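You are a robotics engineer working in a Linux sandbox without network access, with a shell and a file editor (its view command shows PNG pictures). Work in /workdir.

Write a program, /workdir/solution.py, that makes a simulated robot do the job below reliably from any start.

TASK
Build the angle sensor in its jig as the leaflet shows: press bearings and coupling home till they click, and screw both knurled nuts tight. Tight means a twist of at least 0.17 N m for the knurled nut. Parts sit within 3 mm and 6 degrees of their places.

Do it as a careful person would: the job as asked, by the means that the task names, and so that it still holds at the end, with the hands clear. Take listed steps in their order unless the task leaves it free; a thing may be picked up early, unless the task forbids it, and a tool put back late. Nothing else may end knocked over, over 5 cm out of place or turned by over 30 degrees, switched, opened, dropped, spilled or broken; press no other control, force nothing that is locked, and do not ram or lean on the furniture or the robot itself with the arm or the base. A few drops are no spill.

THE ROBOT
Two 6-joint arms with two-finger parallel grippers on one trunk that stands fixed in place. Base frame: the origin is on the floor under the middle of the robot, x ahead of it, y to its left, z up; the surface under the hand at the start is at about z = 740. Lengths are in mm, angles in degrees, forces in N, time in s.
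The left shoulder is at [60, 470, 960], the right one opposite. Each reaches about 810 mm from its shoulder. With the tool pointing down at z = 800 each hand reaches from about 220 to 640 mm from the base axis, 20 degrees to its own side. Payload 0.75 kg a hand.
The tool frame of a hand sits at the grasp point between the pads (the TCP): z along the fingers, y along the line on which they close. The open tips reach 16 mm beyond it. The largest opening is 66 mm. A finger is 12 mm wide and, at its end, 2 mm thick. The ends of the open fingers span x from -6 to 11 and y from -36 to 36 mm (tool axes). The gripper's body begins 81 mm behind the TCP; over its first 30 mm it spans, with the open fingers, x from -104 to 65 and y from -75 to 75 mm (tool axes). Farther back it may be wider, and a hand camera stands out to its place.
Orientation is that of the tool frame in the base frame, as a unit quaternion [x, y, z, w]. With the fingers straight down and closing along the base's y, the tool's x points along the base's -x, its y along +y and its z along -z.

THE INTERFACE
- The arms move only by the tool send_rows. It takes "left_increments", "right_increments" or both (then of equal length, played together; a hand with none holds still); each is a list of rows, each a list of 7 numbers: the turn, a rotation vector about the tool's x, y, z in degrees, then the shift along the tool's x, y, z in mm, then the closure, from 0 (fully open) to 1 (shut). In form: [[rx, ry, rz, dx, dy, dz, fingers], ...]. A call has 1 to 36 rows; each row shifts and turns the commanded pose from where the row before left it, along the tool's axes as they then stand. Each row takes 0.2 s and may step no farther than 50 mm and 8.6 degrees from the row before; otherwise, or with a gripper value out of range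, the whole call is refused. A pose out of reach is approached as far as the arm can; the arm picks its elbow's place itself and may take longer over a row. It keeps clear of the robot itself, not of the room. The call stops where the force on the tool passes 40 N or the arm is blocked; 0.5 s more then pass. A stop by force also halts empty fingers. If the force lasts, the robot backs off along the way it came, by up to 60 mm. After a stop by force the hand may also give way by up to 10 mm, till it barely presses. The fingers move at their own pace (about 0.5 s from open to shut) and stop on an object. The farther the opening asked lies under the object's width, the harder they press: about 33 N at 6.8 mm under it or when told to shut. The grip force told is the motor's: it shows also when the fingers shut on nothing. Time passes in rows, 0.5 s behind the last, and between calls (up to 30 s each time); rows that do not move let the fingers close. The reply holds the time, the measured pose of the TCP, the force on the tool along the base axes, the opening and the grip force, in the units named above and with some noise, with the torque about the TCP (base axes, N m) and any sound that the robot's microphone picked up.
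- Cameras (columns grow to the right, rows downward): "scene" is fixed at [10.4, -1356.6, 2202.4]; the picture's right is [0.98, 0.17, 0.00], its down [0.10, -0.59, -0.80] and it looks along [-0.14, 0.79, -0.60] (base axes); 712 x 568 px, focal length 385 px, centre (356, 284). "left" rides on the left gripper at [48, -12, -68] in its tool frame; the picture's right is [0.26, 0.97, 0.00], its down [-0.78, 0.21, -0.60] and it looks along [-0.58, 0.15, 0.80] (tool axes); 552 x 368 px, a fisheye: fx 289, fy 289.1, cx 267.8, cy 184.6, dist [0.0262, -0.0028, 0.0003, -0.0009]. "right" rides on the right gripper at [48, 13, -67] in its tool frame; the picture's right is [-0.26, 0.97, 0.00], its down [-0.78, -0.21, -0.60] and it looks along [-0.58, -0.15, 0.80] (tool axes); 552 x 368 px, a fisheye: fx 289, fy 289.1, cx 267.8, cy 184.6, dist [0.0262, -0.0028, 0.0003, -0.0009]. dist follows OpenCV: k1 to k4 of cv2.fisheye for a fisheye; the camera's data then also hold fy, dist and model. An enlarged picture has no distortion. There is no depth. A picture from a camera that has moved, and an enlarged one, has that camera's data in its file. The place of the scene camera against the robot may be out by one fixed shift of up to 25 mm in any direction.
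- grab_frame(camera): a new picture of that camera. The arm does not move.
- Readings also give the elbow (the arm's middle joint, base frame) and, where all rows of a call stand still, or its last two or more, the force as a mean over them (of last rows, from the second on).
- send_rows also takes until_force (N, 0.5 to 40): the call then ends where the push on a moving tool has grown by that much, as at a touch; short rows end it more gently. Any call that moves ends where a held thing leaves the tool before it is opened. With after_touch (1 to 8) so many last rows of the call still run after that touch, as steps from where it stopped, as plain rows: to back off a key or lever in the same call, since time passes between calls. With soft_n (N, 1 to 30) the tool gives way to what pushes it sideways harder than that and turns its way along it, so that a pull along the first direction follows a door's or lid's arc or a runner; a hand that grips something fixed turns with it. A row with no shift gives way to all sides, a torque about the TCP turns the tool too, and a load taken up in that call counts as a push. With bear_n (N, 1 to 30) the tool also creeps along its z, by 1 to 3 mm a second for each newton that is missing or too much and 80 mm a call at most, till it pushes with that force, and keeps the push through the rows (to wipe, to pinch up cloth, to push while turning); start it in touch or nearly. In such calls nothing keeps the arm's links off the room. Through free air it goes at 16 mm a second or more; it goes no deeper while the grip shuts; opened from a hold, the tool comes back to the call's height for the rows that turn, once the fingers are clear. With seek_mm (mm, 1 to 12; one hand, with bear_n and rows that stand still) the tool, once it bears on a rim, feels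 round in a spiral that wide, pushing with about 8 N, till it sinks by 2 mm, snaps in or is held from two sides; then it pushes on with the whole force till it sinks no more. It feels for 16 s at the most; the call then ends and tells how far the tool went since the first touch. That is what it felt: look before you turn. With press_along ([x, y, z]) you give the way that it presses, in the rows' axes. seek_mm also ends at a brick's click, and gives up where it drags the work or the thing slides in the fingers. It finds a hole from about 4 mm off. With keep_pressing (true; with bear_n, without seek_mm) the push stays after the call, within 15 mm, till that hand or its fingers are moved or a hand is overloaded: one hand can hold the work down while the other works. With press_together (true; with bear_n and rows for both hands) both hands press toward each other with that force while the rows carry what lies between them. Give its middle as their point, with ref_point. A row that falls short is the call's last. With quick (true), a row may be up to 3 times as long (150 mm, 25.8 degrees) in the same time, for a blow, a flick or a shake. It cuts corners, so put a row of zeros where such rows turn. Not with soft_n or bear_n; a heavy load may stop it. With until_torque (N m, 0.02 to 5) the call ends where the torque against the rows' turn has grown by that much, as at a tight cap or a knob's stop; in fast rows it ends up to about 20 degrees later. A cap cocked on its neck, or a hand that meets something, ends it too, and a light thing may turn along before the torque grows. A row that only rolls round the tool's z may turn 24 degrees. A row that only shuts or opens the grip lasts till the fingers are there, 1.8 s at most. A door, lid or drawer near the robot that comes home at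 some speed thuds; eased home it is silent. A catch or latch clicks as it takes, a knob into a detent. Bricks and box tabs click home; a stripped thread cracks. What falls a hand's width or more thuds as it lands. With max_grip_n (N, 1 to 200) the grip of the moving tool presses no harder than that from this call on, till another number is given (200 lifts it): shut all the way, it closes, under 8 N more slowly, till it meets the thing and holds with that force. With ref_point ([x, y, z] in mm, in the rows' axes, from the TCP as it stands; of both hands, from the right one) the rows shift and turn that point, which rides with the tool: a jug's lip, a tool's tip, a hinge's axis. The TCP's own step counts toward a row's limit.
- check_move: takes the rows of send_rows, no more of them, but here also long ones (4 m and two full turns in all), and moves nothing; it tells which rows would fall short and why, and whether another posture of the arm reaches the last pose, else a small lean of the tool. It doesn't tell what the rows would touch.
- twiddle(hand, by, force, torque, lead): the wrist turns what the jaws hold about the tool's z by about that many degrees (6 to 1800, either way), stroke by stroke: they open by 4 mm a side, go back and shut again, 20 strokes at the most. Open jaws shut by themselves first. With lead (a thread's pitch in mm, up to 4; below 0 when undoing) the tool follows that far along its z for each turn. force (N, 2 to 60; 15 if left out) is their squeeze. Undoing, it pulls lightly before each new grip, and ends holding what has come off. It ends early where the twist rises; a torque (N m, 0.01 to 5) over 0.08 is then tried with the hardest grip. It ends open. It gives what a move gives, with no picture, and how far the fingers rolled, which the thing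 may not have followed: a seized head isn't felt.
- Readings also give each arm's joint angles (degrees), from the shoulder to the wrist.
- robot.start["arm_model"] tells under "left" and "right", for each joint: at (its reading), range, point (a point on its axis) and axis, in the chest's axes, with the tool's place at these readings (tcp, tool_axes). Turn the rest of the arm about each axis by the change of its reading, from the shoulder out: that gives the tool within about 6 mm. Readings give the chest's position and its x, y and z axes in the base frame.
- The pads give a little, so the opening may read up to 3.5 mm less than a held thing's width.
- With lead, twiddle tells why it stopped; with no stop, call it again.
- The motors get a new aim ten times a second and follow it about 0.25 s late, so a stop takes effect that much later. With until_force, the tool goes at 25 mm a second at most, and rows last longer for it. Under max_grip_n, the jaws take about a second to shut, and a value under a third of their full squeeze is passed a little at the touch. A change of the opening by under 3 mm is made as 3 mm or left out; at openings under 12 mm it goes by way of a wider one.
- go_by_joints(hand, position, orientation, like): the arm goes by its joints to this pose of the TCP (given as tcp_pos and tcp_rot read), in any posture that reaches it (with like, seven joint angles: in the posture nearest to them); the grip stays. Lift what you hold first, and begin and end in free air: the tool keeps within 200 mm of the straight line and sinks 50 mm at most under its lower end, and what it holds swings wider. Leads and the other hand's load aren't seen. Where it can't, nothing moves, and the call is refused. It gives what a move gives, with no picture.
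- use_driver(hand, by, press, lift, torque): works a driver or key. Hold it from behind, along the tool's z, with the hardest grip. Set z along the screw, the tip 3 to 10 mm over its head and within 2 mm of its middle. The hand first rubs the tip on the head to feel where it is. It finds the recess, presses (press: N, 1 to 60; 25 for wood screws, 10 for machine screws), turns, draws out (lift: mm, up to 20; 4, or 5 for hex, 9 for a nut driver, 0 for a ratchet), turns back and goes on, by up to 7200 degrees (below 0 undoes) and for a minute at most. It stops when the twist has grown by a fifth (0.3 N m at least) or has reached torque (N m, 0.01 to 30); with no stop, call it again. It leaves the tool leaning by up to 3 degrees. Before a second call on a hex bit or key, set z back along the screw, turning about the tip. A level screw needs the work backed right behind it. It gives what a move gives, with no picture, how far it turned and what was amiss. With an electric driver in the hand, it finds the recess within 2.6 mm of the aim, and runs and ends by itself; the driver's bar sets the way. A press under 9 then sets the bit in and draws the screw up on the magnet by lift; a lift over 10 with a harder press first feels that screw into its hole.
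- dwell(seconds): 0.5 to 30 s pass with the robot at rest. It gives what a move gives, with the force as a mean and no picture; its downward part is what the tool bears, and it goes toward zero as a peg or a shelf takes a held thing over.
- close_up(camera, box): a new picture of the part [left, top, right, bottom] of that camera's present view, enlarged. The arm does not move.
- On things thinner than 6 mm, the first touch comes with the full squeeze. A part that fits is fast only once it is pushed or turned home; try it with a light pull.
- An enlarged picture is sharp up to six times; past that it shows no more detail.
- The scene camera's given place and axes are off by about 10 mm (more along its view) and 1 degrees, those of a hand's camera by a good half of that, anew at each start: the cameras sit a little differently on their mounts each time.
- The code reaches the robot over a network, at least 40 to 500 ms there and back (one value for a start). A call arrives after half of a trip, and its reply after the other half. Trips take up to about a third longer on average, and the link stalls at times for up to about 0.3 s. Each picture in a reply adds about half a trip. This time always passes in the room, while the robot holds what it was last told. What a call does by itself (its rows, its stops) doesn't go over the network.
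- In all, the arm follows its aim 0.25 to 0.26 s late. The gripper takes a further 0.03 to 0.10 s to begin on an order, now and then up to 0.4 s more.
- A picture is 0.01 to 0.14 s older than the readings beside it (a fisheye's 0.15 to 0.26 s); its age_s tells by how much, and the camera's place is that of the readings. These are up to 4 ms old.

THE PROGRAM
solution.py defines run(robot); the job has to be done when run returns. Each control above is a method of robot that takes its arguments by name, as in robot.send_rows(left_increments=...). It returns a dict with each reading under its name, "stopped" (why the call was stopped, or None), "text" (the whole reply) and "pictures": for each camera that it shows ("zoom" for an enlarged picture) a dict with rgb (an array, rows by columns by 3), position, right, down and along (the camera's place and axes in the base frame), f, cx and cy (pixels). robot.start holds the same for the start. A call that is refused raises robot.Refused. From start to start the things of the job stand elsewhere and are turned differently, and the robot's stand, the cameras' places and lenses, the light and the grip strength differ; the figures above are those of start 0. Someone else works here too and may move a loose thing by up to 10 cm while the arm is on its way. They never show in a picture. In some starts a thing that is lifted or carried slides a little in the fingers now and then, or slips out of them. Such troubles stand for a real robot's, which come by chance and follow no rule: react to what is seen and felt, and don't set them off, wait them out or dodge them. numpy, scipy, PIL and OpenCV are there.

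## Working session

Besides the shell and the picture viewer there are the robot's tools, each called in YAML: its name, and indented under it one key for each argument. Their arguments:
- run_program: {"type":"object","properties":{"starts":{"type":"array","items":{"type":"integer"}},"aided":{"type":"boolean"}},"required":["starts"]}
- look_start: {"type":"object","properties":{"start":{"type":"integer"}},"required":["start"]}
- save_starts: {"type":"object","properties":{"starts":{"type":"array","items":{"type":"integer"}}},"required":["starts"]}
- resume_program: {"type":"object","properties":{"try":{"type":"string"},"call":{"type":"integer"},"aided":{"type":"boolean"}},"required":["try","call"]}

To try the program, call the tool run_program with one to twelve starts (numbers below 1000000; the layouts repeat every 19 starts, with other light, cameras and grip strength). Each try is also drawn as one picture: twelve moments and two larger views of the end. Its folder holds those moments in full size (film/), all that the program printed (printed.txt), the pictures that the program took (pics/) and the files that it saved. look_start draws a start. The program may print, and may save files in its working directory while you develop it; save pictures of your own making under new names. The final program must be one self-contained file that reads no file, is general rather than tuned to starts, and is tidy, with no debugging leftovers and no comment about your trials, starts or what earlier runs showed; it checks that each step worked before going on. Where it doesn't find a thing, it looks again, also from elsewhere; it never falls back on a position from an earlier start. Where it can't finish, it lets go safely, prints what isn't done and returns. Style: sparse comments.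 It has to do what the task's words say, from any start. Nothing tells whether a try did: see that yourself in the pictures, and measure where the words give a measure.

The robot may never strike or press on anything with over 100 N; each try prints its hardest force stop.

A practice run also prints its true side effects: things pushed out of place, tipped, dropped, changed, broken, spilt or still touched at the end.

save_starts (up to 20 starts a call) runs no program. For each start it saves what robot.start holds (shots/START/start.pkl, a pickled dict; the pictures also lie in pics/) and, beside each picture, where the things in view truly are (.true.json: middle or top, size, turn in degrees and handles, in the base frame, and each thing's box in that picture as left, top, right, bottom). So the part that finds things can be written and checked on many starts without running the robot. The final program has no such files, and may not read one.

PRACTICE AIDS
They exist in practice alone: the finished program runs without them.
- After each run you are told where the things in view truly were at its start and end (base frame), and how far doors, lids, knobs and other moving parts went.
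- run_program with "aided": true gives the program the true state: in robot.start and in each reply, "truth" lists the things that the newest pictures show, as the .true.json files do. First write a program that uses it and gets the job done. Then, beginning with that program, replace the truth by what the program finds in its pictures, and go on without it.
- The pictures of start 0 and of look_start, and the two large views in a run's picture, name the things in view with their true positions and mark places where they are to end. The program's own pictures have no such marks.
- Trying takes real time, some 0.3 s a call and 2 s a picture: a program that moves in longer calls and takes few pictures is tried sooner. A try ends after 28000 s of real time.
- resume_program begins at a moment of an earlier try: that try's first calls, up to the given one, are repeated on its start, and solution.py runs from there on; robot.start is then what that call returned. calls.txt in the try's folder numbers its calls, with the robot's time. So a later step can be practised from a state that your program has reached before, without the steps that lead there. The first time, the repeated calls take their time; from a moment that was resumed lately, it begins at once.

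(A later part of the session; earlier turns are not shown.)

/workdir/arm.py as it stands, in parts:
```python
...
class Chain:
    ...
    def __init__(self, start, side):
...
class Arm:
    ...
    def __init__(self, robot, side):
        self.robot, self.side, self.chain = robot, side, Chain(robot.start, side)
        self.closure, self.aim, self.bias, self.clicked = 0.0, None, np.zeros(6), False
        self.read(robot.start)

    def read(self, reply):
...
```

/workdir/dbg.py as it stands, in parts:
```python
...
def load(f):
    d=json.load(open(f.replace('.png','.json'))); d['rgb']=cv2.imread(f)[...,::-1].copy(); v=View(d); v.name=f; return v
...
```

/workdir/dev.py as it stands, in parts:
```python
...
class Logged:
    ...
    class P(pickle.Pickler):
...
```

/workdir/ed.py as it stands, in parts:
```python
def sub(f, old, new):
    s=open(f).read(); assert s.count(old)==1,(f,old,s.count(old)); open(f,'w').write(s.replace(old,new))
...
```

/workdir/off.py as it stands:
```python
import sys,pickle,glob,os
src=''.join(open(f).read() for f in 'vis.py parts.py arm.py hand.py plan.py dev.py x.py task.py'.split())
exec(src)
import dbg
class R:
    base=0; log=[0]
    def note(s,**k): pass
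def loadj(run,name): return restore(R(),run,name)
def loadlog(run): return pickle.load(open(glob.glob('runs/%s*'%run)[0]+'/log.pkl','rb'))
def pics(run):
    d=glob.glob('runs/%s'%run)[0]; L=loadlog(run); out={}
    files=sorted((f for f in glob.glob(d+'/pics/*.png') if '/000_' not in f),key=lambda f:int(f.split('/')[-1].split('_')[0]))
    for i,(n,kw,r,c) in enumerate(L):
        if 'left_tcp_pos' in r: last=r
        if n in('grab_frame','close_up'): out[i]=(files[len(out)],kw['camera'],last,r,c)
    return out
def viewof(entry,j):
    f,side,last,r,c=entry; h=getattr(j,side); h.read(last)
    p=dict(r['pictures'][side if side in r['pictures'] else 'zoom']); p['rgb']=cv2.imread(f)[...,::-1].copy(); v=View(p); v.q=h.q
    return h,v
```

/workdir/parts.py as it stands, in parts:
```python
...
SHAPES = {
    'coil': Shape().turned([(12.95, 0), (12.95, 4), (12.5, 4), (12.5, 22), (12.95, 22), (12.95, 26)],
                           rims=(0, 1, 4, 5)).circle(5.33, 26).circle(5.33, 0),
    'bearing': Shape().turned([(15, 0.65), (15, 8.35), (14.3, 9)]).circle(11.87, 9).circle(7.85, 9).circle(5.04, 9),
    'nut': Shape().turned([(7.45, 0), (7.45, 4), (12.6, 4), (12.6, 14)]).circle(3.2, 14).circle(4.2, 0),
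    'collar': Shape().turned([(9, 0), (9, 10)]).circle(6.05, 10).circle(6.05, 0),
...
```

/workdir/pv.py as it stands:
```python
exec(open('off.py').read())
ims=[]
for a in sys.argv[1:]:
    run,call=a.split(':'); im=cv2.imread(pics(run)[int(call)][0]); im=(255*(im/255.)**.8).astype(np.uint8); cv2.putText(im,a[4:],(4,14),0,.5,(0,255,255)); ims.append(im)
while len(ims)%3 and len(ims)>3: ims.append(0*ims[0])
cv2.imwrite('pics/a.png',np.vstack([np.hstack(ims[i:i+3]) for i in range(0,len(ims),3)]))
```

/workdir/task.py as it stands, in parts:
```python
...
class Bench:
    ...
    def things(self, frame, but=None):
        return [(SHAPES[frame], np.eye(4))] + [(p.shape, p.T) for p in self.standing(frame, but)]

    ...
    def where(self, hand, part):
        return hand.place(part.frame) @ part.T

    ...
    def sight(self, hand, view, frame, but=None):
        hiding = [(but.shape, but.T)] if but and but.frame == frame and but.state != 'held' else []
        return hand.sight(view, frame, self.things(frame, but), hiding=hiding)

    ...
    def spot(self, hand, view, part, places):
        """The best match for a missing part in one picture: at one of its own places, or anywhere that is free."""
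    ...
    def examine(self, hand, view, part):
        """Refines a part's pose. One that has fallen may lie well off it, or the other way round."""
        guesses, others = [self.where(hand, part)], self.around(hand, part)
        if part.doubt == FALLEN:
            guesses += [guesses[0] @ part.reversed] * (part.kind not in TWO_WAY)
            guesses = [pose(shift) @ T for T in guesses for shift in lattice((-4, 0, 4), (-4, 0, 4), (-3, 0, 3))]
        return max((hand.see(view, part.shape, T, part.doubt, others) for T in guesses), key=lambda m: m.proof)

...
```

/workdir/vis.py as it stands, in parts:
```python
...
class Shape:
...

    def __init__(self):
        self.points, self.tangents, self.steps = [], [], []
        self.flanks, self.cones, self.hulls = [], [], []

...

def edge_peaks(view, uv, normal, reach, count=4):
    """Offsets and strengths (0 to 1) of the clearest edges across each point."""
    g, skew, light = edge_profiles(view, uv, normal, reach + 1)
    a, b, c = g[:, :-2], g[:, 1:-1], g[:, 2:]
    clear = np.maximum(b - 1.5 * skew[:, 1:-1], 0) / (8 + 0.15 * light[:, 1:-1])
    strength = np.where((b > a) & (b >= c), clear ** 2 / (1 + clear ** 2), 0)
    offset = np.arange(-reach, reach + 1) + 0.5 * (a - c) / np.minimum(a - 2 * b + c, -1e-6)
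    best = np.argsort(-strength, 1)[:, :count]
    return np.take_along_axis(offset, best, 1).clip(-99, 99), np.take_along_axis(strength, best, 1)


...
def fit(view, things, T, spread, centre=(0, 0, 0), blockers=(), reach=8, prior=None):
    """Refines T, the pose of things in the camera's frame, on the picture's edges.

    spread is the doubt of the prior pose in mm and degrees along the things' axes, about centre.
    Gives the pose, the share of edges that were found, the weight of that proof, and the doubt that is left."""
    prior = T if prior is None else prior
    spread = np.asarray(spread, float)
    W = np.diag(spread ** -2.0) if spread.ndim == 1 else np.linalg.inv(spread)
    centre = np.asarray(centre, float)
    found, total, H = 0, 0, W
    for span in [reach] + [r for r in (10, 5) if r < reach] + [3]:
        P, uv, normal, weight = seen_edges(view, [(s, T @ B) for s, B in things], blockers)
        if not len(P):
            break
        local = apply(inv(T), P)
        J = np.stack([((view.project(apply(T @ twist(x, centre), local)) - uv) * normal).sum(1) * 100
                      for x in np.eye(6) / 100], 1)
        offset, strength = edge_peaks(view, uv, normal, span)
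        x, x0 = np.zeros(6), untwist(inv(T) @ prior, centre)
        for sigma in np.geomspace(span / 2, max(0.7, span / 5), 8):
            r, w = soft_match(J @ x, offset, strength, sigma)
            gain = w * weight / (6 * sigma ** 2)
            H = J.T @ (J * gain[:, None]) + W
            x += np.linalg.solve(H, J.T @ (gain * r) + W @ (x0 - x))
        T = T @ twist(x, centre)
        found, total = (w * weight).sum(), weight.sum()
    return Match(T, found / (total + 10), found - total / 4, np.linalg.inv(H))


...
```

```bash
cd /workdir && sed -n 162p runs/048_start7/out.txt | cut -c1-900; sed -n 257p runs/048_start7/out.txt | cut -c1-900; sed -n 380,460p runs/048_start7/out.txt | cut -c1-220; python3 pv.py 048_start7:209 048_start7:212 048_start7:445 048_start7:487 048_start7:491 048_start7:497
```

```text
TROUBLE [('coil', 'missing')] 412.6 [597.51 164.54 885.01] 0.0 [('red coil', [559.0, -31.0, 773.0], 0, -138.0), ('yellow coil', [577.0, 0.0, 773.0], 0, -144.0), ('blue coil', [522.0, -30.0, 773.0], 0, 54.0), ('red coil', [623.0, 248.0, 759.0], 0, -69.0), ('yellow coil', [565.0, 226.0, 759.0], 0, -69.0), ('blue coil', [144.0, -9.0, 611.0], 84, 159.0), ('coil holder', [594.0, 310.0, 743.0], 0, -69.0)]
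TROUBLE [('coil', 'missing')] 721.8 [588.53 121.74 895.51] 65.9 [('red coil', [559.0, -31.0, 773.0], 0, -138.0), ('yellow coil', [577.0, 0.0, 773.0], 0, -144.0), ('blue coil', [522.0, -30.0, 773.0], 0, 54.0), ('red coil', [623.0, 248.0, 759.0], 0, -69.0), ('yellow coil', [565.0, 226.0, 759.0], 0, -69.0), ('blue coil', [73.0, 98.0, 153.0], 90, 32.0), ('coil holder', [594.0, 310.0, 743.0], 0, -69.0)]
CHECKPOINT s9 call 428
== MOUNT pillar None 1018.5 428
plan pillar 5.07 [ 540.03 -343.74  746.45] [ 0.32  0.63 -0.71]
plan pillar 5.07 [ 522.7  -291.55  746.25] [ 0.57 -0.42 -0.7 ]
  sight kit tray share 0.63 odd 0.5 [ 0.09 -0.26  0.1   0.04 -0.03  0.02] [0.15 0.16 0.12 0.08 0.07 0.09]
  examine 0.65 [ 0.04 -0.1   0.01 -0.02 -0.02  0.01]
  sight kit tray share 0.62 odd 2.3 [-0.34 -0.36 -0.12 -0.04  0.01  0.04] [0.11 0.12 0.08 0.07 0.06 0.08]
  examine 0.61 [-0.06 -0.04  0.06 -0.01 -0.02  0.02]
  down t 1036.6 miss [ 0.12 -0.22  0.47 -0.02  0.14 -0.22] F [-5.  -1.1  1.4] gap 30.5 0.1  []
  shut t 1038.3 miss [ 0.29 -0.12  0.49 -0.05  0.28 -0.34] F [-0.88  0.6   0.61] gap 14.8 33.2  []
  load share 0.59 [-0.18  0.3   0.11  0.68  0.2   0.  ] proof 35.9 35.9
  seat merit 2.50
SABOTAGE pillar 10 [ 574.83 -233.85  894.8 ]
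Once more, since sabotage
TROUBLE [('pillar', 'missing')] 1049.5 [ 583.79 -193.33  894.26] 0.0 [('white pillar', [515.0, -301.0, 767.0], 0, -73.0), ('white pillar', [549.0, -320.0, 753.0], 90, -42.0)]
CHECKPOINT t442 call 442
  sight kit tray share 0.73 odd 1.2 [-0.63  0.01  0.14  0.05  0.06  0.09] [0.13 0.09 0.18 0.08 0.09 0.06]
  sight plate share 0.53 odd 0.2 [ 0.03 -0.07 -0.22 -0.03  0.01 -0.  ] [0.61 0.37 0.4  0.13 0.13 0.17]
  option share 0.61 like 1.00 old 0.02 False [ 555.32 -311.81  754.95] [0.66 0.75 0.  ]
  option share 0.38 like 0.00 old 0.32 False [ 557.06 -178.8   754.25] [0.95 0.31 0.04]
  option share 0.32 like 1.00 old 0.23 False [ 459.88 -397.21  754.09] [0.95 0.31 0.01]
  option share 0.32 like 1.00 old 0.33 False [ 747.48 -274.41  748.48] [-0.03  1.    0.02]
found pillar 0.6074352241431523 (array([ 541.38, -327.51,  754.88]), array([0.66, 0.75, 0.  ])) 445
plan pillar 6.50 [ 569.26 -296.11  755.02] [ 0.28  0.61 -0.74]
  sight kit tray share 0.65 odd 1.5 [ 0.16  0.33  0.64  0.08 -0.01 -0.02] [0.07 0.08 0.12 0.07 0.09 0.05]
  examine 0.73 [-0.53 -0.26 -0.98 -0.07 -0.92  0.  ]
  sight kit tray share 0.59 odd 0.4 [ 0.01 -0.08  0.04  0.01  0.03 -0.05] [0.07 0.09 0.1  0.06 0.08 0.05]
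  examine 0.75 [-0.57 -0.06 -0.01  0.19  0.9   0.  ]
  down t 1082.4 miss [-0.84  0.53 -0.13  0.03 -0.31  0.04] F [ 4.4  0.9 -0.5] gap 30.7 0.2  []
  shut t 1084.2 miss [ 0.05  0.53  0.95 -0.03 -0.75  0.26] F [-1.48  0.19  0.27] gap 14.7 33.1  []
  load share 0.70 [ 0.78 -1.25 -1.44 -1.67 -0.71  0.09] proof 39.3 39.3
  seat merit 4.21
  load share 0.64 [-0.47  0.11 -0.12 -0.22  0.04 -0.04] proof 34.8 34.8
  sight plate share 0.52 odd 5.7 [ 1.1  -0.07  0.59  0.04 -0.22  0.12] [0.25 0.13 0.19 0.11 0.12 0.15]
  load share 0.61 [ 0.08 -0.   -0.02 -0.08 -0.31 -0.01] proof 32.1 32.1
  sight plate share 0.62 odd 1.1 [ 0.   -0.02  0.02 -0.   -0.08  0.11] [0.17 0.08 0.12 0.09 0.11 0.12]
  hover [ 0.05  0.02 64.26] 1108.6
  lower to 55.3 extra 0.0 [-0.63 -0.27 57.18] F [ 1.2 -0.4  2.2]
  lower to 55.3 extra 1.9 [-0.26 -0.13 55.03] F [-3.  -4.8  0.8]
  lower to 47.0 extra 0.0 [ 0.46 -0.29 48.42] F [-3.5 -5.   2.1]
  lower to 40.4 extra 0.0 [ 0.89  0.23 43.08] F [-3.3 -3.2  1.8]
  lower to 35.1 extra 0.0 [ 0.76  0.04 38.84] F [-2.  -4.4  1.5]
  lower to 30.8 extra 0.0 [ 0.87  0.05 34.59] F [1.5 2.1 1.5]
  lower to 26.6 extra 0.0 [ 1.02  0.52 29.91] F [-3.3 -5.3  2.6]
  lower to 21.9 extra 0.0 [ 0.79  0.51 24.2 ] F [-3.9 -5.1  1.5]
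  lower to 16.2 extra 0.0 [ 1.08  0.43 19.03] F [ 1.2 -0.4  2.8]
  lower to 11.0 extra 0.0 [ 0.94  1.2  11.23] F [-4.9 -7.5  1.7]
  lower to 3.2 extra 0.0 [1.12 0.25 4.89] F [-0.3  1.5  0.9]
  lower to 0.0 extra 0.0 [0.72 0.35 1.7 ] F [-0.4 -1.1  2.6]
  lower to 0.0 extra 1.7 [0.69 0.32 0.8 ] F [1.8 3.9 2. ]
  sight plate share 0.58 odd 3.7 [-0.39 -0.04 -0.5   0.04  0.03 -0.  ] [0.15 0.06 0.07 0.08 0.1  0.14]
INSPECT pillar 0.77 [-0.38  0.75 -0.36 -0.03 -0.02  0.  ] [([540.0, 63.0, 781.0], 0)]
CHECKPOINT s10 call 484
== MOUNT pillar None 1137.2 484
plan pillar 12.62 [ 522.88 -294.19  746.5 ] [ 0.43 -0.39 -0.82]
  sight kit tray share 0.73 odd 1.0 [-0.11  0.43 -0.01  0.02  0.03 -0.02] [0.13 0.14 0.12 0.09 0.07 0.08]
  examine 0.29 [-0.24 -0.17 -0.   -0.    0.   -0.01]
Once more, since the pillar is not where it was
TROUBLE [('pillar', 'missing')] 1147.7 [ 519.1  -294.51  836.92] 30.7 [('white pillar', [515.0, -301.0, 767.0], 0, -73.0), ('white pillar', [540.0, 63.0, 781.0], 0, -153.0)]
CHECKPOINT t488 call 488
  sight kit tray share 0.73 odd 1.0 [-0.43 -0.21 -0.31 -0.05  0.1  -0.01] [0.11 0.1  0.15 0.08 0.08 0.06]
  sight plate share 0.51 odd 1.2 [ 0.41  0.07  0.35  0.05 -0.    0.  ] [0.34 0.36 0.37 0.11 0.12 0.19]
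  option share 0.47 like 1.00 old 0.31 False [487.14 -93.63 757.27] [ 1.   -0.04  0.04]
  option share 0.39 like 0.97 old 0.00 True [ 523.04 -294.29  767.77] [-0.01 -0.01  1.  ]
  option share 0.35 like 1.00 old 0.01 False [ 415.42 -188.98  754.54] [0.96 0.25 0.08]
  option share 0.35 like 1.00 old 0.37 False [ 750.9  -262.17  748.14] [0.05 1.   0.06]
found pillar 0.43392416452196597 (array([ 523.22, -294.02,  746.77]), array([-0.01, -0.01,  1.  ])) 491
  sight kit tray share 0.76 odd 0.8 [ 0.04 -0.04  0.19  0.02 -0.04  0.05] [0.12 0.09 0.17 0.07 0.08 0.06]
  sight plate share 0.52 odd 0.1 [ 0.06  0.01  0.08  0.01  0.01 -0.02] [0.39 0.34 0.35 0.11 0.12 0.18]
  option share 0.47 like 0.94 old 0.17 False [ 522.68 -294.45  766.53] [0.03 0.01 1.  ]
  option share 0.35 like 1.00 old 0.24 False [ 469.77 -394.55  754.46] [0.95 0.31 0.01]
found pillar 0.46213791496562023 (array([ 522.01, -294.75,  745.54]), array([0.03, 0.01, 1.  ])) 494
plan pillar 12.62 [ 522.01 -294.75  745.54] [ 0.41 -0.38 -0.83]
  sight kit tray share 0.72 odd 0.3 [ 0.08  0.05  0.08 -0.05 -0.03 -0.  ] [0.12 0.13 0.12 0.09 0.06 0.08]
  examine 0.33 [-1.53  0.53  2.87 -0.6  -0.7  -0.01]
Once more, since the pillar is not where it was
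TROUBLE [('pillar', 'missing')] 1185.5 [ 520.38 -291.92  836.04] 30.7 [('white pillar', [515.0, -301.0, 767.0], 0, -73.0), ('white pillar', [540.0, 63.0, 781.0], 0, -153.0)]
CHECKPOINT t498 call 498
  sight kit tray share 0.73 odd 1.3 [-0.37 -0.04 -0.4  -0.03  0.07 -0.01] [0.11 0.1  0.15 0.08 0.07 0.06]
  sight plate share 0.51 odd 0.5 [ 0.16  0.04  0.25  0.04  0.   -0.01] [0.33 0.34 0.36 0.11 0.12 0.17]
  option share 0.48 like 1.00 old 0.31 False [487.11 -93.78 757.29] [ 1.   -0.04  0.04]
```

View /workdir/pics/a.png

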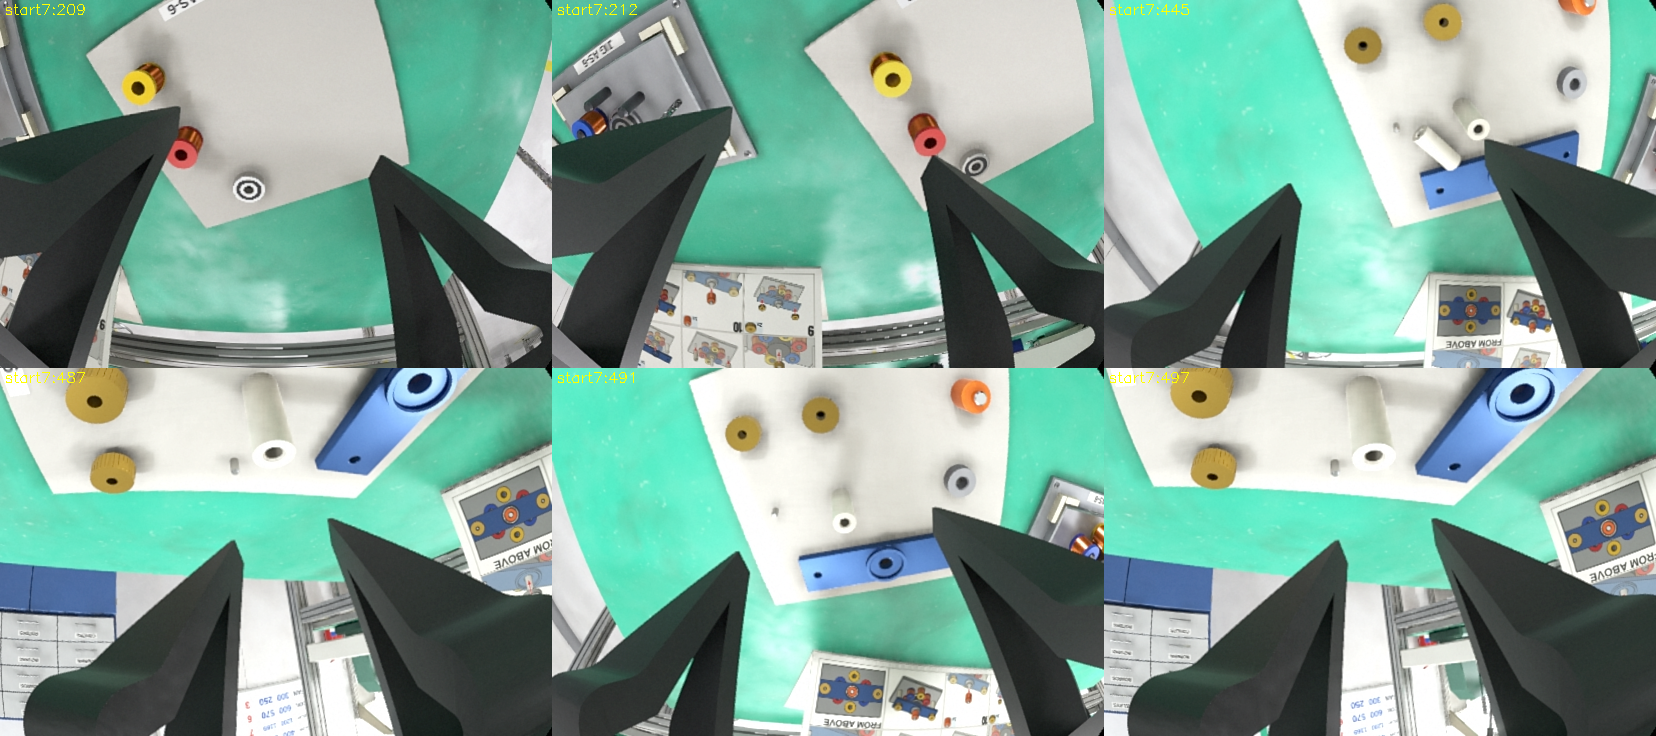

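```bash
cd /workdir && cat > q9.py <<'E'
import glob,re,collections,numpy as np
D=collections.defaultdict(list)
for f in sorted(glob.glob('runs/04[0-8]_*/out.txt')+glob.glob('runs/03[5-9]_*/out.txt')):
    kind=None; L=open(f).read().split('\n')
    for i,l in enumerate(L):
        if l.startswith('== MOUNT'): kind=l.split()[2]
        m=re.match(r'  examine (\S+)',l)
        if m:
            s=float(m[1]); D[kind].append(s)
            if s<0.42: print(f[5:-8],kind,l.strip(),'|',L[i+1][:60])
for k,v in D.items(): print(k,len(v),np.percentile(v,[0,1,5,25,50]).round(2))
E
python3 q9.py
```

```text
044_start30 pillar examine 0.41 [ 0.19 -0.05 -0.01 -0.   -0.    0.  ] |   sight kit tray share 0.77 odd 0.8 [ 0.07  0.12  0.17  0.07
044_start31 coil examine 0.00 [-0.06 -0.07  0.    0.   -0.    0.  ] | Once more, since the coil is not where it was
044_start32 pillar examine 0.37 [ 0.14 -0.27  0.    0.   -0.01 -0.02] |   sight kit tray share 0.67 odd 0.1 [-0.01  0.02  0.04 -0.  
044_start34 coil examine 0.04 [ 0.07  1.15  0.01 -0.   -0.   -0.  ] | Once more, since the coil is not where it was
044_start41 coil examine 0.05 [-0.19 -0.85 -0.01  0.   -0.   -0.  ] | Once more, since the coil is not where it was
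046_start45 coil examine 0.02 [ 0.74  0.25  0.01 -0.    0.   -0.  ] | Once more, since the coil is not where it was
046_start56 pillar examine 0.39 [ 0.14 -0.14  0.    0.   -0.   -0.  ] |   sight kit tray share 0.72 odd 1.2 [-0.18  0.17  0.06  0.06
046_start58 nut examine 0.07 [ 0.04  0.28 -0.    0.   -0.    0.  ] | Once more, since the nut is not where it was
046_start59 pillar examine 0.37 [-0.02 -0.26  0.02  0.   -0.    0.01] |   sight kit tray share 0.71 odd 1.1 [ 0.01 -0.02 -0.07  0.01
046_start60 coil examine 0.00 [-0.05 -0.03 -0.    0.   -0.   -0.  ] | Once more, since the coil is not where it was
046_start62 bridge examine 0.29 [-0.   -0.59  0.01  0.03 -0.   -1.1 ] | Once more, since the bridge is not where it was
046_start62 bearing examine 0.00 [-0.01  0.01 -0.   -0.   -0.   -0.  ] | Once more, since the bearing is not where it was
046_start63 coil examine 0.00 [ 0.5   0.33  0.   -0.    0.   -0.  ] | Once more, since the coil is not where it was
046_start63 pillar examine 0.35 [ 0.19 -0.25  0.   -0.   -0.    0.  ] |   sight kit tray share 0.67 odd 0.4 [-0.04 -0.05  0.07 -0.  
048_start0 coil examine 0.07 [-0.13  0.76 -0.01 -0.   -0.    0.  ] | Once more, since the coil is not where it was
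048_start11 rotor examine 0.16 [-8.2  -5.68  2.4  -0.06  0.53  0.02] | Once more, since the rotor is not where it was
048_start11 rotor examine 0.15 [-6.5   0.77  0.6  -1.08 -2.1  -0.14] | Once more, since the rotor is not where it was
048_start11 collar examine 0.04 [-0.64  1.41  0.02 -0.   -0.   -0.  ] | Once more, since the collar is not where it was
048_start11 pillar examine 0.05 [ 1.37  2.45  0.   -0.01  0.   -0.01] | Once more, since the pillar is not where it was
048_start11 coupling examine 0.08 [ 1.38 -1.45  0.03  0.   -0.    0.  ] | Once more, since the coupling is not where it was
048_start2 coil examine 0.18 [ 0.71 -2.67  0.    0.    0.   -0.  ] | Once more, since the coil is not where it was
048_start2 rotor examine 0.39 [ 7.69 -1.64 -5.89 -1.76 -3.69  0.33] |   sight kit tray share 0.64 odd 0.8 [ 0.14 -0.2  -0.04 -0.02
048_start4 nut examine 0.06 [ 5.21  2.53 -3.57  1.88  1.63 -0.01] | Once more, since the nut is not where it was
048_start5 bearing examine 0.00 [-0.12  0.04 -0.   -0.   -0.   -0.  ] | Once more, since the bearing is not where it was
048_start5 coupling examine 0.13 [-0.22  1.78  0.02 -0.    0.    0.01] | Once more, since the coupling is not where it was
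048_start6 nut examine 0.13 [ 3.27  0.47 -0.02 -0.    0.   -0.  ] | Once more, since the nut is not where it was
048_start7 pillar examine 0.29 [-0.24 -0.17 -0.   -0.    0.   -0.01] | Once more, since the pillar is not where it was
048_start7 pillar examine 0.33 [-1.53  0.53  2.87 -0.6  -0.7  -0.01] | Once more, since the pillar is not where it was
048_start9 nut examine 0.38 [  8.99  -3.55  -0.81 -11.28   2.7    0.04] |   sight kit tray share 0.61 odd 1.1 [-0.05  0.42 -0.15  0.02
048_start9 coupling examine 0.05 [0.21 0.27 0.01 0.   0.   0.  ] | Once more, since the coupling is not where it was
bearing 152 [0.   0.3  0.62 0.66 0.68]
coil 496 [0.   0.05 0.63 0.67 0.69]
rotor 99 [0.15 0.16 0.45 0.54 0.57]
collar 77 [0.04 0.4  0.55 0.6  0.63]
pillar 157 [0.05 0.31 0.42 0.52 0.59]
bridge 73 [0.29 0.49 0.6  0.63 0.66]
nut 174 [0.06 0.11 0.54 0.61 0.65]
coupling 71 [0.05 0.07 0.5  0.55 0.58]
```

```bash
cd /workdir && mkdir -p old/v48 && cp vis.py parts.py arm.py hand.py plan.py task.py main.py old/v48/ && python3 - <<'E'
from ed import *
sub('vis.py',"""    def __init__(self):
        self.points, self.tangents, self.steps = [], [], []
""","""    def __init__(self, contrast=1.0):
        self.contrast, self.points, self.tangents, self.steps = contrast, [], [], []
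""")
sub('vis.py',"def edge_peaks(view, uv, normal, reach, count=4):","def edge_peaks(view, uv, normal, reach, contrast, count=4):")
sub('vis.py',"clear = np.maximum(b - 1.5 * skew[:, 1:-1], 0) / (8 + 0.15 * light[:, 1:-1])","clear = np.maximum(b - 1.5 * skew[:, 1:-1], 0) / (8 + 0.15 * contrast * light[:, 1:-1])")
sub('vis.py',"edge_peaks(view, uv, normal, span)","edge_peaks(view, uv, normal, span, things[0][0].contrast)")
E
cat > q9.py <<'E'
exec(open('off.py').read())
import io,contextlib
run='048_start7'; P=pics(run); j=loadj(run,'t488'); part=[p for p in j.parts if p.kind=='pillar' and p.state=='missing'][0]
for call in (487,497,491,494,501,504,507,510,513,516,519,522,561):
    for c in (1,.5,.3):
        SHAPES['pillar'].contrast=c
        h,v=viewof(P[call],j)
        buf=io.StringIO()
        with contextlib.redirect_stdout(buf):
            [j.sight(h,v,f,part) for f in h.places]
            if call in (487,497): print('  option examine',j.examine(h,v,part).share)
            else: part.mirages=[]; j.spot(h,v,part,[j.where(h,part)])
        print(call,c); print('\n'.join([l for l in buf.getvalue().split('\n') if 'option' in l][:3]))
E
time python3 q9.py
```

```text
487 1
  option examine 0.2943492562603641
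487 0.5
  option examine 0.36858690553013296
487 0.3
  option examine 0.4100504410229681
497 1
  option examine 0.30842823739628844
497 0.5
  option examine 0.37717621335086216
497 0.3
  option examine 0.42053190134278823
491 1
  option share 0.47 like 1.00 old 0.30 False [487.13 -93.57 757.25] [ 1.   -0.04  0.03]
  option share 0.39 like 0.97 old 0.00 True [ 523.08 -294.2   767.73] [-0.01 -0.01  1.  ]
  option share 0.35 like 1.00 old 0.01 False [ 415.41 -188.94  754.53] [0.96 0.25 0.08]
491 0.5
  option share 0.47 like 1.00 old 0.33 False [487.19 -93.67 757.32] [ 1.   -0.04  0.04]
  option share 0.43 like 0.96 old 0.00 False [ 522.96 -294.34  767.92] [-0.01 -0.01  1.  ]
  option share 0.36 like 1.00 old 0.37 False [ 751.01 -262.07  748.3 ] [0.05 1.   0.06]
491 0.3
  option share 0.46 like 0.96 old 0.00 False [ 523.02 -294.42  767.97] [-0.01 -0.01  1.  ]
  option share 0.48 like 1.00 old 0.34 False [487.22 -93.62 757.25] [ 1.   -0.03  0.03]
  option share 0.37 like 1.00 old 0.37 False [ 751.11 -262.18  748.45] [0.05 1.   0.05]
494 1
  option share 0.47 like 0.94 old 0.17 False [ 522.76 -294.49  766.6 ] [0.03 0.01 1.  ]
  option share 0.35 like 1.00 old 0.24 False [ 469.77 -394.62  754.54] [0.95 0.31 0.01]
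494 0.5
  option share 0.50 like 0.94 old 0.18 False [ 522.75 -294.41  766.57] [0.03 0.01 1.  ]
  option share 0.36 like 1.00 old 0.25 False [ 469.55 -394.65  754.53] [0.95 0.31 0.01]
494 0.3
  option share 0.52 like 0.94 old 0.18 False [ 522.74 -294.36  766.56] [0.03 0.01 1.  ]
  option share 0.38 like 1.00 old 0.25 False [ 469.39 -394.69  754.5 ] [0.95 0.31 0.01]
501 1
  option share 0.48 like 1.00 old 0.31 False [487.12 -93.84 757.36] [ 1.   -0.04  0.04]
  option share 0.39 like 0.97 old 0.00 False [ 522.92 -294.39  767.7 ] [ 0.01 -0.    1.  ]
  option share 0.38 like 1.00 old 0.31 False [ 454.42 -397.78  755.09] [0.95 0.32 0.04]
501 0.5
  option share 0.48 like 1.00 old 0.33 False [487.03 -93.72 757.28] [ 1.   -0.03  0.03]
  option share 0.43 like 0.97 old 0.00 False [ 522.95 -294.39  767.76] [ 0.   -0.01  1.  ]
  option share 0.38 like 1.00 old 0.32 False [ 454.44 -397.84  755.11] [0.95 0.32 0.04]
501 0.3
  option share 0.49 like 1.00 old 0.34 False [487.04 -93.78 757.34] [ 1.   -0.03  0.04]
  option share 0.45 like 0.97 old 0.00 True [ 523.17 -294.36  767.71] [-0.   -0.01  1.  ]
  option share 0.34 like 1.00 old 0.01 False [ 408.1  -191.58  754.68] [0.97 0.25 0.08]
504 1

504 0.5
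  option share 0.31 like 1.00 old 0.19 True [ 523.91 -295.46  767.41] [0.01 0.05 1.  ]
504 0.3
  option share 0.34 like 1.00 old 0.19 True [ 524.1  -295.56  767.47] [0.01 0.05 1.  ]
  option share 0.32 like 1.00 old 0.20 False [ 399.84 -287.32  767.08] [ 0.   -0.01  1.  ]
507 1
  option share 0.45 like 0.97 old 0.00 False [ 523.36 -295.1   767.29] [-0.    0.02  1.  ]
  option share 0.40 like 0.08 old 0.30 False [ 559.95 -180.45  755.36] [0.96 0.29 0.03]
  option share 0.37 like 0.97 old 0.28 False [ 613.77 -262.92  754.2 ] [-0.32  0.95  0.02]
507 0.5
  option share 0.47 like 0.97 old 0.00 False [ 523.3  -295.03  767.36] [-0.    0.01  1.  ]
  option share 0.38 like 0.97 old 0.28 False [ 621.17 -285.88  754.11] [-0.33  0.94  0.02]
  option share 0.38 like 0.99 old 0.29 False [ 611.3  -255.4   754.19] [-0.32  0.95  0.02]
507 0.3
  option share 0.47 like 0.98 old 0.00 False [ 523.25 -294.98  767.42] [-0.    0.01  1.  ]
  option share 0.38 like 0.97 old 0.28 False [ 621.18 -286.02  754.15] [-0.33  0.94  0.02]
  option share 0.37 like 0.98 old 0.29 False [ 608.87 -247.89  754.2 ] [-0.32  0.95  0.02]
510 1
  option share 0.46 like 0.12 old 0.35 False [ 600.24 -309.23  756.65] [0.93 0.35 0.1 ]
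  option share 0.41 like 0.66 old 0.30 False [481.62 -91.83 757.48] [ 1.   -0.02  0.05]
  option share 0.45 like 1.00 old 0.39 False [ 756.15 -242.74  747.76] [ 0.18  0.98 -0.02]
510 0.5
  option share 0.47 like 0.12 old 0.37 False [ 600.25 -309.22  756.66] [0.93 0.35 0.1 ]
  option share 0.44 like 0.66 old 0.30 False [481.63 -91.27 756.91] [ 1.   -0.03  0.06]
  option share 0.35 like 1.00 old 0.32 False [ 522.8  -294.53  768.86] [ 0. -0.  1.]
510 0.3
  option share 0.40 like 1.00 old 0.35 True [ 522.68 -294.52  769.05] [-0. -0.  1.]
  option share 0.45 like 0.66 old 0.30 False [481.53 -91.24 756.98] [ 1.   -0.03  0.06]
  option share 0.47 like 0.12 old 0.37 False [ 600.25 -309.2   756.66] [0.93 0.35 0.1 ]
513 1
  option share 0.60 like 0.99 old 0.00 False [ 523.58 -294.9   766.77] [0.02 0.01 1.  ]
  option share 0.44 like 0.96 old 0.10 False [ 535.94 -292.58  757.36] [0.97 0.18 0.14]
  option share 0.35 like 1.00 old 0.22 False [ 448.95 -397.    757.75] [0.91 0.38 0.16]
513 0.5
  option share 0.62 like 0.99 old 0.00 False [ 523.64 -294.87  766.72] [0.02 0.01 1.  ]
  option share 0.47 like 0.96 old 0.12 False [ 535.98 -292.54  757.37] [0.97 0.18 0.14]
  option share 0.37 like 1.00 old 0.23 False [ 448.9  -396.92  757.89] [0.91 0.38 0.17]
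513 0.3
  option share 0.62 like 0.99 old 0.00 False [ 523.66 -294.85  766.72] [0.02 0.01 1.  ]
  option share 0.49 like 0.96 old 0.14 False [ 535.94 -292.54  757.41] [0.97 0.18 0.14]
  option share 0.38 like 1.00 old 0.23 False [ 448.87 -396.87  757.95] [0.91 0.38 0.17]
516 1
  option share 0.49 like 1.00 old 0.32 False [488.63 -93.55 757.65] [ 1.   -0.03  0.04]
  option share 0.37 like 0.99 old 0.00 False [ 523.14 -295.12  768.17] [0.   0.01 1.  ]
  option share 0.35 like 1.00 old 0.35 False [ 749.01 -277.08  749.05] [0.03 1.   0.03]
516 0.5
  option share 0.50 like 1.00 old 0.34 False [488.66 -93.53 757.6 ] [ 1.   -0.03  0.04]
  option share 0.42 like 0.99 old 0.00 False [ 523.14 -295.16  768.22] [-0.    0.01  1.  ]
  option share 0.37 like 1.00 old 0.36 False [ 749.02 -277.16  749.04] [0.03 1.   0.03]
516 0.3
  option share 0.50 like 1.00 old 0.34 False [488.69 -93.54 757.59] [ 1.   -0.03  0.04]
  option share 0.43 like 0.99 old 0.00 False [ 523.14 -295.21  768.24] [-0.    0.01  1.  ]
  option share 0.38 like 1.00 old 0.36 False [ 749.02 -277.21  749.06] [0.03 1.   0.03]
519 1
  option share 0.36 like 1.00 old 0.23 False [ 453.46 -402.21  755.36] [0.95 0.31 0.04]
  option share 0.35 like 1.00 old 0.03 False [ 627.27 -331.38  755.25] [-0.47  0.87  0.13]
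  option share 0.34 like 0.00 old 0.10 False [ 404.5  -386.5   749.17] [0.97 0.25 0.03]
519 0.5
  option share 0.36 like 1.00 old 0.26 False [ 453.45 -402.21  755.36] [0.95 0.31 0.04]
  option share 0.35 like 1.00 old 0.18 False [ 436.86 -393.2   754.6 ] [-0.31  0.95 -0.01]
  option share 0.37 like 1.00 old 0.04 False [ 627.27 -331.39  755.26] [-0.47  0.87  0.14]
519 0.3
  option share 0.36 like 1.00 old 0.27 False [ 453.45 -402.21  755.34] [0.95 0.31 0.04]
  option share 0.36 like 1.00 old 0.18 False [ 436.85 -393.18  754.68] [-0.31  0.95 -0.01]
  option share 0.38 like 1.00 old 0.04 False [ 627.27 -331.38  755.27] [-0.47  0.87  0.14]
522 1
  option share 0.43 like 0.00 old 0.19 False [ 607.58 -297.74  757.21] [-0.36  0.93  0.12]
  option share 0.37 like 1.00 old 0.14 False [ 635.64 -330.83  754.31] [-0.32  0.95 -0.  ]
  option share 0.33 like 0.98 old 0.24 False [ 621.69 -288.23  754.33] [-0.32  0.95  0.02]
522 0.5
  option share 0.43 like 0.00 old 0.20 False [ 607.55 -297.78  757.26] [-0.36  0.93  0.12]
  option share 0.37 like 1.00 old 0.15 False [ 635.25 -331.01  754.98] [-0.31  0.95 -0.02]
  option share 0.34 like 0.98 old 0.25 False [ 621.82 -288.67  754.3 ] [-0.32  0.95  0.02]
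522 0.3
  option share 0.44 like 0.00 old 0.20 False [ 607.53 -297.8   757.29] [-0.36  0.93  0.12]
  option share 0.38 like 1.00 old 0.15 False [ 635.16 -331.07  755.14] [-0.31  0.95 -0.02]
  option share 0.35 like 0.98 old 0.25 False [ 621.87 -288.93  754.33] [-0.32  0.95  0.02]
561 1
  option share 0.47 like 1.00 old 0.04 False [ 623.11 -334.82  754.16] [-0.33  0.94  0.01]
  option share 0.34 like 1.00 old 0.12 False [ 433.61 -395.39  754.59] [-0.28  0.96 -0.07]
561 0.5
  option share 0.49 like 1.00 old 0.06 False [ 623.16 -334.78  754.09] [-0.33  0.95  0.01]
  option share 0.35 like 1.00 old 0.13 False [ 433.25 -394.9   755.06] [-0.32  0.95  0.01]
  option share 0.35 like 1.00 old 0.03 False [ 579.94 -359.97  767.96] [0.01 0.03 1.  ]
561 0.3
  option share 0.49 like 1.00 old 0.06 False [ 623.16 -334.75  754.05] [-0.33  0.95  0.01]
  option share 0.38 like 1.00 old 0.03 False [ 579.8  -359.91  768.04] [0.01 0.03 1.  ]
  option share 0.35 like 1.00 old 0.13 False [ 433.28 -394.87  755.05] [-0.32  0.95  0.01]
real	3m43.457s
user	3m42.210s
sys	0m0.880s
```

```bash
cd /workdir && tail -32 runs/048_start2/out.txt | cut -c1-330; python3 - <<'E'
exec(open('off.py').read())
L=loadlog('048_start2')
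for n,kw,r,c in L[-5:]:
    print(n,{k:(len(v) if isinstance(v,list) else v) for k,v in kw.items()}); print(r['text'][:700])
E
```

```text
Traceback (most recent call last):
  File "solution.py", line 876, in run
    try: main(R)
         ~~~~^^^
  File "solution.py", line 1692, in run
    try: action(*args); keep(robot, j, 's%d' % (i + 1))
         ~~~~~~^^^^^^^
  File "solution.py", line 1488, in mount
    part = self.persist(hand, self.attempt, kind, at, mouths, colour)
  File "solution.py", line 1453, in persist
    self.recover(hand, trouble)
    ~~~~~~~~~~~~^^^^^^^^^^^^^^^
  File "solution.py", line 1443, in recover
    hand.regain()
    ~~~~~~~~~~~^^
  File "solution.py", line 549, in regain
    self.jump(pose((0, 0, 25) + 0.03 * (self.chain.points[1] - self.tcp[:3, 3])) @ self.tcp)
    ~~~~~~~~~^^^^^^^^^^^^^^^^^^^^^^^^^^^^^^^^^^^^^^^^^^^^^^^^^^^^^^^^^^^^^^^^^^^^^^^^^^^^^^^
  File "solution.py", line 524, in jump
    self.read(self.robot.go_by_joints(hand=self.side, position=T[:3, 3].tolist(),
              ~~~~~~~~~~~~~~~~~~~~~~~^^^^^^^^^^^^^^^^^^^^^^^^^^^^^^^^^^^^^^^^^^^^
  File "solution.py", line 871, in call
    t = time.time(); r = f(**kw); s.log.append((name, kw, s.slim(r), {'real': time.time() - t})); return r
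                         ~^^^^^^
Refused: it found no way there; nothing moved
dwell {'seconds': 0.5}
clock: 765.8
left_tcp_pos: [396.3, 298.7, 964.8]
left_tcp_rot: [0.146, 0.981, -0.003, 0.127]
left_contact_force: [-0.3, 0.3, -0.5]
left_mean force: [-0.12, -0.02, 0.18]
left_torque: [0.0, 0.02, -0.01]
left_grip_width: 31.6
left_gripper_force: 0.1
left_joint angles: [29.6, -2.2, 0.0, 112.4, -5.9, 56.1, 15.2]
left_elbow: [102.1, 446.0, 1261.9]
right_tcp_pos: [261.6, -325.4, 779.3]
right_tcp_rot: [-0.167, 0.847, 0.477, 0.163]
right_contact_force: [-0.8, 0.5, 3.4]
right_mean force: [-1.24, 0.25, 3.0]
right_torque: [-0.13, 0.0, 0.04]
right_grip_width: 23.8
right_gripper_force: 0.2
right_joint angles: [-8.8, 34.1, 0.0, 153.0, 92.8, 60.6, -128.1]
right_elbow: [275.0, -503.0, 1174.9]
chest position:
grab_frame {'camera': 'right'}
taken
send_rows {'right_increments': 5}
clock: 768.7
left_tcp_pos: [396.3, 298.7, 964.8]
left_tcp_rot: [0.146, 0.981, -0.003, 0.127]
left_contact_force: [0.8, -0.2, -0.5]
left_torque: [0.01, 0.0, 0.02]
left_grip_width: 31.6
left_gripper_force: 0.1
left_joint angles: [29.6, -2.2, 0.0, 112.4, -5.9, 56.1, 15.2]
left_elbow: [102.1, 446.0, 1261.9]
right_tcp_pos: [258.7, -321.1, 773.6]
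right_tcp_rot: [-0.157, 0.829, 0.495, 0.21]
right_contact_force: [0.6, -2.0, 14.3]
right_torque: [-1.58, 0.19, -0.16]
right_grip_width: 23.8
right_gripper_force: 0.0
right_joint angles: [-9.9, 40.9, 0.0, 154.3, 99.1, 66.5, -140.3]
right_elbow: [297.9, -511.9, 1147.9]
right hand out of reach, approached as far as the arm can: row 4 (row 4: the arm would me
dwell {'seconds': 1}
clock: 770.4
left_tcp_pos: [396.3, 298.7, 964.8]
left_tcp_rot: [0.146, 0.981, -0.003, 0.127]
left_contact_force: [-1.2, -0.1, 0.6]
left_mean force: [0.03, -0.05, 0.21]
left_torque: [0.01, -0.02, -0.01]
left_grip_width: 31.6
left_gripper_force: 0.0
left_joint angles: [29.6, -2.2, 0.0, 112.4, -5.9, 56.1, 15.2]
left_elbow: [102.1, 446.0, 1261.9]
right_tcp_pos: [258.2, -321.2, 774.0]
right_tcp_rot: [-0.159, 0.827, 0.496, 0.212]
right_contact_force: [1.7, 0.2, 12.2]
right_mean force: [1.78, 0.46, 12.86]
right_torque: [-1.12, 0.02, 0.13]
right_grip_width: 23.8
right_gripper_force: 0.1
right_joint angles: [-10.1, 41.1, 0.0, 154.3, 99.1, 66.7, -140.9]
right_elbow: [298.0, -512.0, 1147.1]
chest posit
send_rows {'right_increments': 13}
clock: 772.2
left_tcp_pos: [396.3, 298.7, 964.8]
left_tcp_rot: [0.146, 0.981, -0.003, 0.127]
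left_contact_force: [0.1, 0.3, 0.2]
left_torque: [-0.01, 0.03, 0.03]
left_grip_width: 31.6
left_gripper_force: 0.1
left_joint angles: [29.6, -2.2, 0.0, 112.4, -5.9, 56.1, 15.2]
left_elbow: [102.1, 446.0, 1261.9]
right_tcp_pos: [258.3, -321.4, 774.3]
right_tcp_rot: [-0.16, 0.827, 0.496, 0.212]
right_contact_force: [4.4, 0.4, 5.5]
right_torque: [-0.74, -0.04, 0.4]
right_grip_width: 29.9
right_gripper_force: 0.2
right_joint angles: [-10.1, 41.1, 0.0, 154.3, 99.0, 66.7, -141.0]
right_elbow: [298.0, -513.1, 1147.0]
right hand out of reach, approached as far as the arm can: row 5 (row 5: the arm would meet
```

```bash
cd /workdir && grep -n 'Once more\|SABOTAGE\|LOST\|== MOUNT\|found\|TROUBLE\|ALL DONE\|CHECKP\|INSPECT' runs/048_start3/out.txt | cut -c1-300 | tail -52 | head -30; tail -5 runs/048_start3/calls.txt
```

```text
16:CHECKPOINT s0 call 29
17:== MOUNT bearing None 71.8 29
28:SABOTAGE bearing 11 [574.79  65.59 885.  ]
29:Once more, since sabotage
30:TROUBLE [('bearing', 'missing')] 103.8 [547.63  22.63 884.7 ] 0.0 [('bearing bridge', [572.0, -278.0, 752.0], 0, -90.0), ('ball bearing', [681.0, 295.0, 750.0], 0, -123.0), ('ball bearing', [594.0, 152.0, 744.0], 180, 71.0)]
31:CHECKPOINT t44 call 44
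35:found bearing 0.4318878726171907 (array([593.29, 156.12, 742.19]), array([ 0.02, -0.03,  1.  ])) 47
40:found bearing 0.706976624836249 (array([594.27, 154.91, 741.29]), array([0.  , 0.03, 1.  ])) 50
60:INSPECT bearing 0.77 [ 0.04  0.05 -1.13 -0.03  0.07 -0.  ] []
80:Once more, since the bearing has not clicked
81:TROUBLE [] 217.9 [540.82  -1.88 806.25] 21.2 []
82:CHECKPOINT t99 call 99
102:Once more, since the bearing has not clicked
103:TROUBLE [] 253.5 [539.95   0.96 806.41] 21.2 []
104:CHECKPOINT t119 call 119
124:Once more, since the bearing has not clicked
125:TROUBLE [] 290.6 [540.47   3.17 805.83] 21.2 []
126:CHECKPOINT t140 call 140
144:Once more, since the bearing has not clicked
145:TROUBLE [] 319.2 [539.94   2.69 803.36] 21.2 []
146:CHECKPOINT t156 call 156
166:Once more, since the bearing has not clicked
167:TROUBLE [] 354.8 [540.42   1.6  803.18] 21.2 []
168:CHECKPOINT t176 call 176
188:Once more, since the bearing has not clicked
189:TROUBLE [] 385.5 [539.26   0.64 806.63] 21.2 []
190:CHECKPOINT t193 call 193
210:Once more, since the bearing has not clicked
211:TROUBLE [] 420.9 [538.87   4.19 803.06] 21.2 []
212:CHECKPOINT t213 call 213
306 587.2 s send_rows
307 588.6 s dwell
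308 590.2 s dwell
309 592.0 s send_rows
310 597.0 s send_rows
```

```bash
cd /workdir && python3 - <<'E'
exec(open('off.py').read())
L=loadlog('048_start2')
for n,kw,r,c in L[-3:]:
    print([l for l in r['text'].split('\n') if 'reach' in l])
for f in sorted(glob.glob('runs/046_*')+glob.glob('runs/048_*')):
    L=pickle.load(open(f+'/log.pkl','rb'))
    q=np.array([r[s+'_joint angles'] for n,kw,r,c in L if 'left_tcp_pos' in r for s in('left','right')])
    print(f,q[:,3].max(),q[:,5].max(),[l[:150] for n,kw,r,c in L for l in r['text'].split('\n') if 'out of reach' in l][:2])
E
```

```text
["right hand out of reach, approached as far as the arm can: row 4 (row 4: the arm would meet the robot's body; short by 4.0 mm and 3.0 degrees)"]
[]
["right hand out of reach, approached as far as the arm can: row 5 (row 5: the arm would meet the robot's body; short by 5.0 mm and 0.0 degrees)"]
runs/046_start45 113.6 84.7 []
runs/046_start54 126.8 96.2 []
runs/046_start55 116.2 90.5 []
runs/046_start56 125.9 97.0 []
runs/046_start57 131.6 97.5 []
runs/046_start58 114.9 97.7 []
runs/046_start59 116.6 88.2 []
runs/046_start60 127.8 89.0 []
runs/046_start61 117.5 100.6 []
runs/046_start62 122.1 93.1 []
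runs/046_start63 113.2 90.8 []
runs/046_start64 112.9 97.1 []
runs/048_start0 131.6 100.4 []
runs/048_start1 119.8 104.3 []
runs/048_start10 122.5 93.9 []
runs/048_start11 122.8 93.4 []
runs/048_start2 154.9 90.9 ["right hand out of reach, approached as far as the arm can: row 4 (row 4: the arm would meet the robot's body; short by 4.0 mm and 3.0 degrees)", "right hand out of reach, approached as far as the arm can: row 5 (row 5: the arm would meet the robot's body; short by 5.0 mm and 0.0 degrees)"]
runs/048_start3 112.7 84.1 []
runs/048_start4 149.6 97.4 []
runs/048_start5 118.0 97.8 []
runs/048_start6 135.1 107.2 []
runs/048_start7 122.2 90.8 []
runs/048_start8 112.7 106.5 []
runs/048_start9 117.7 96.5 []
```

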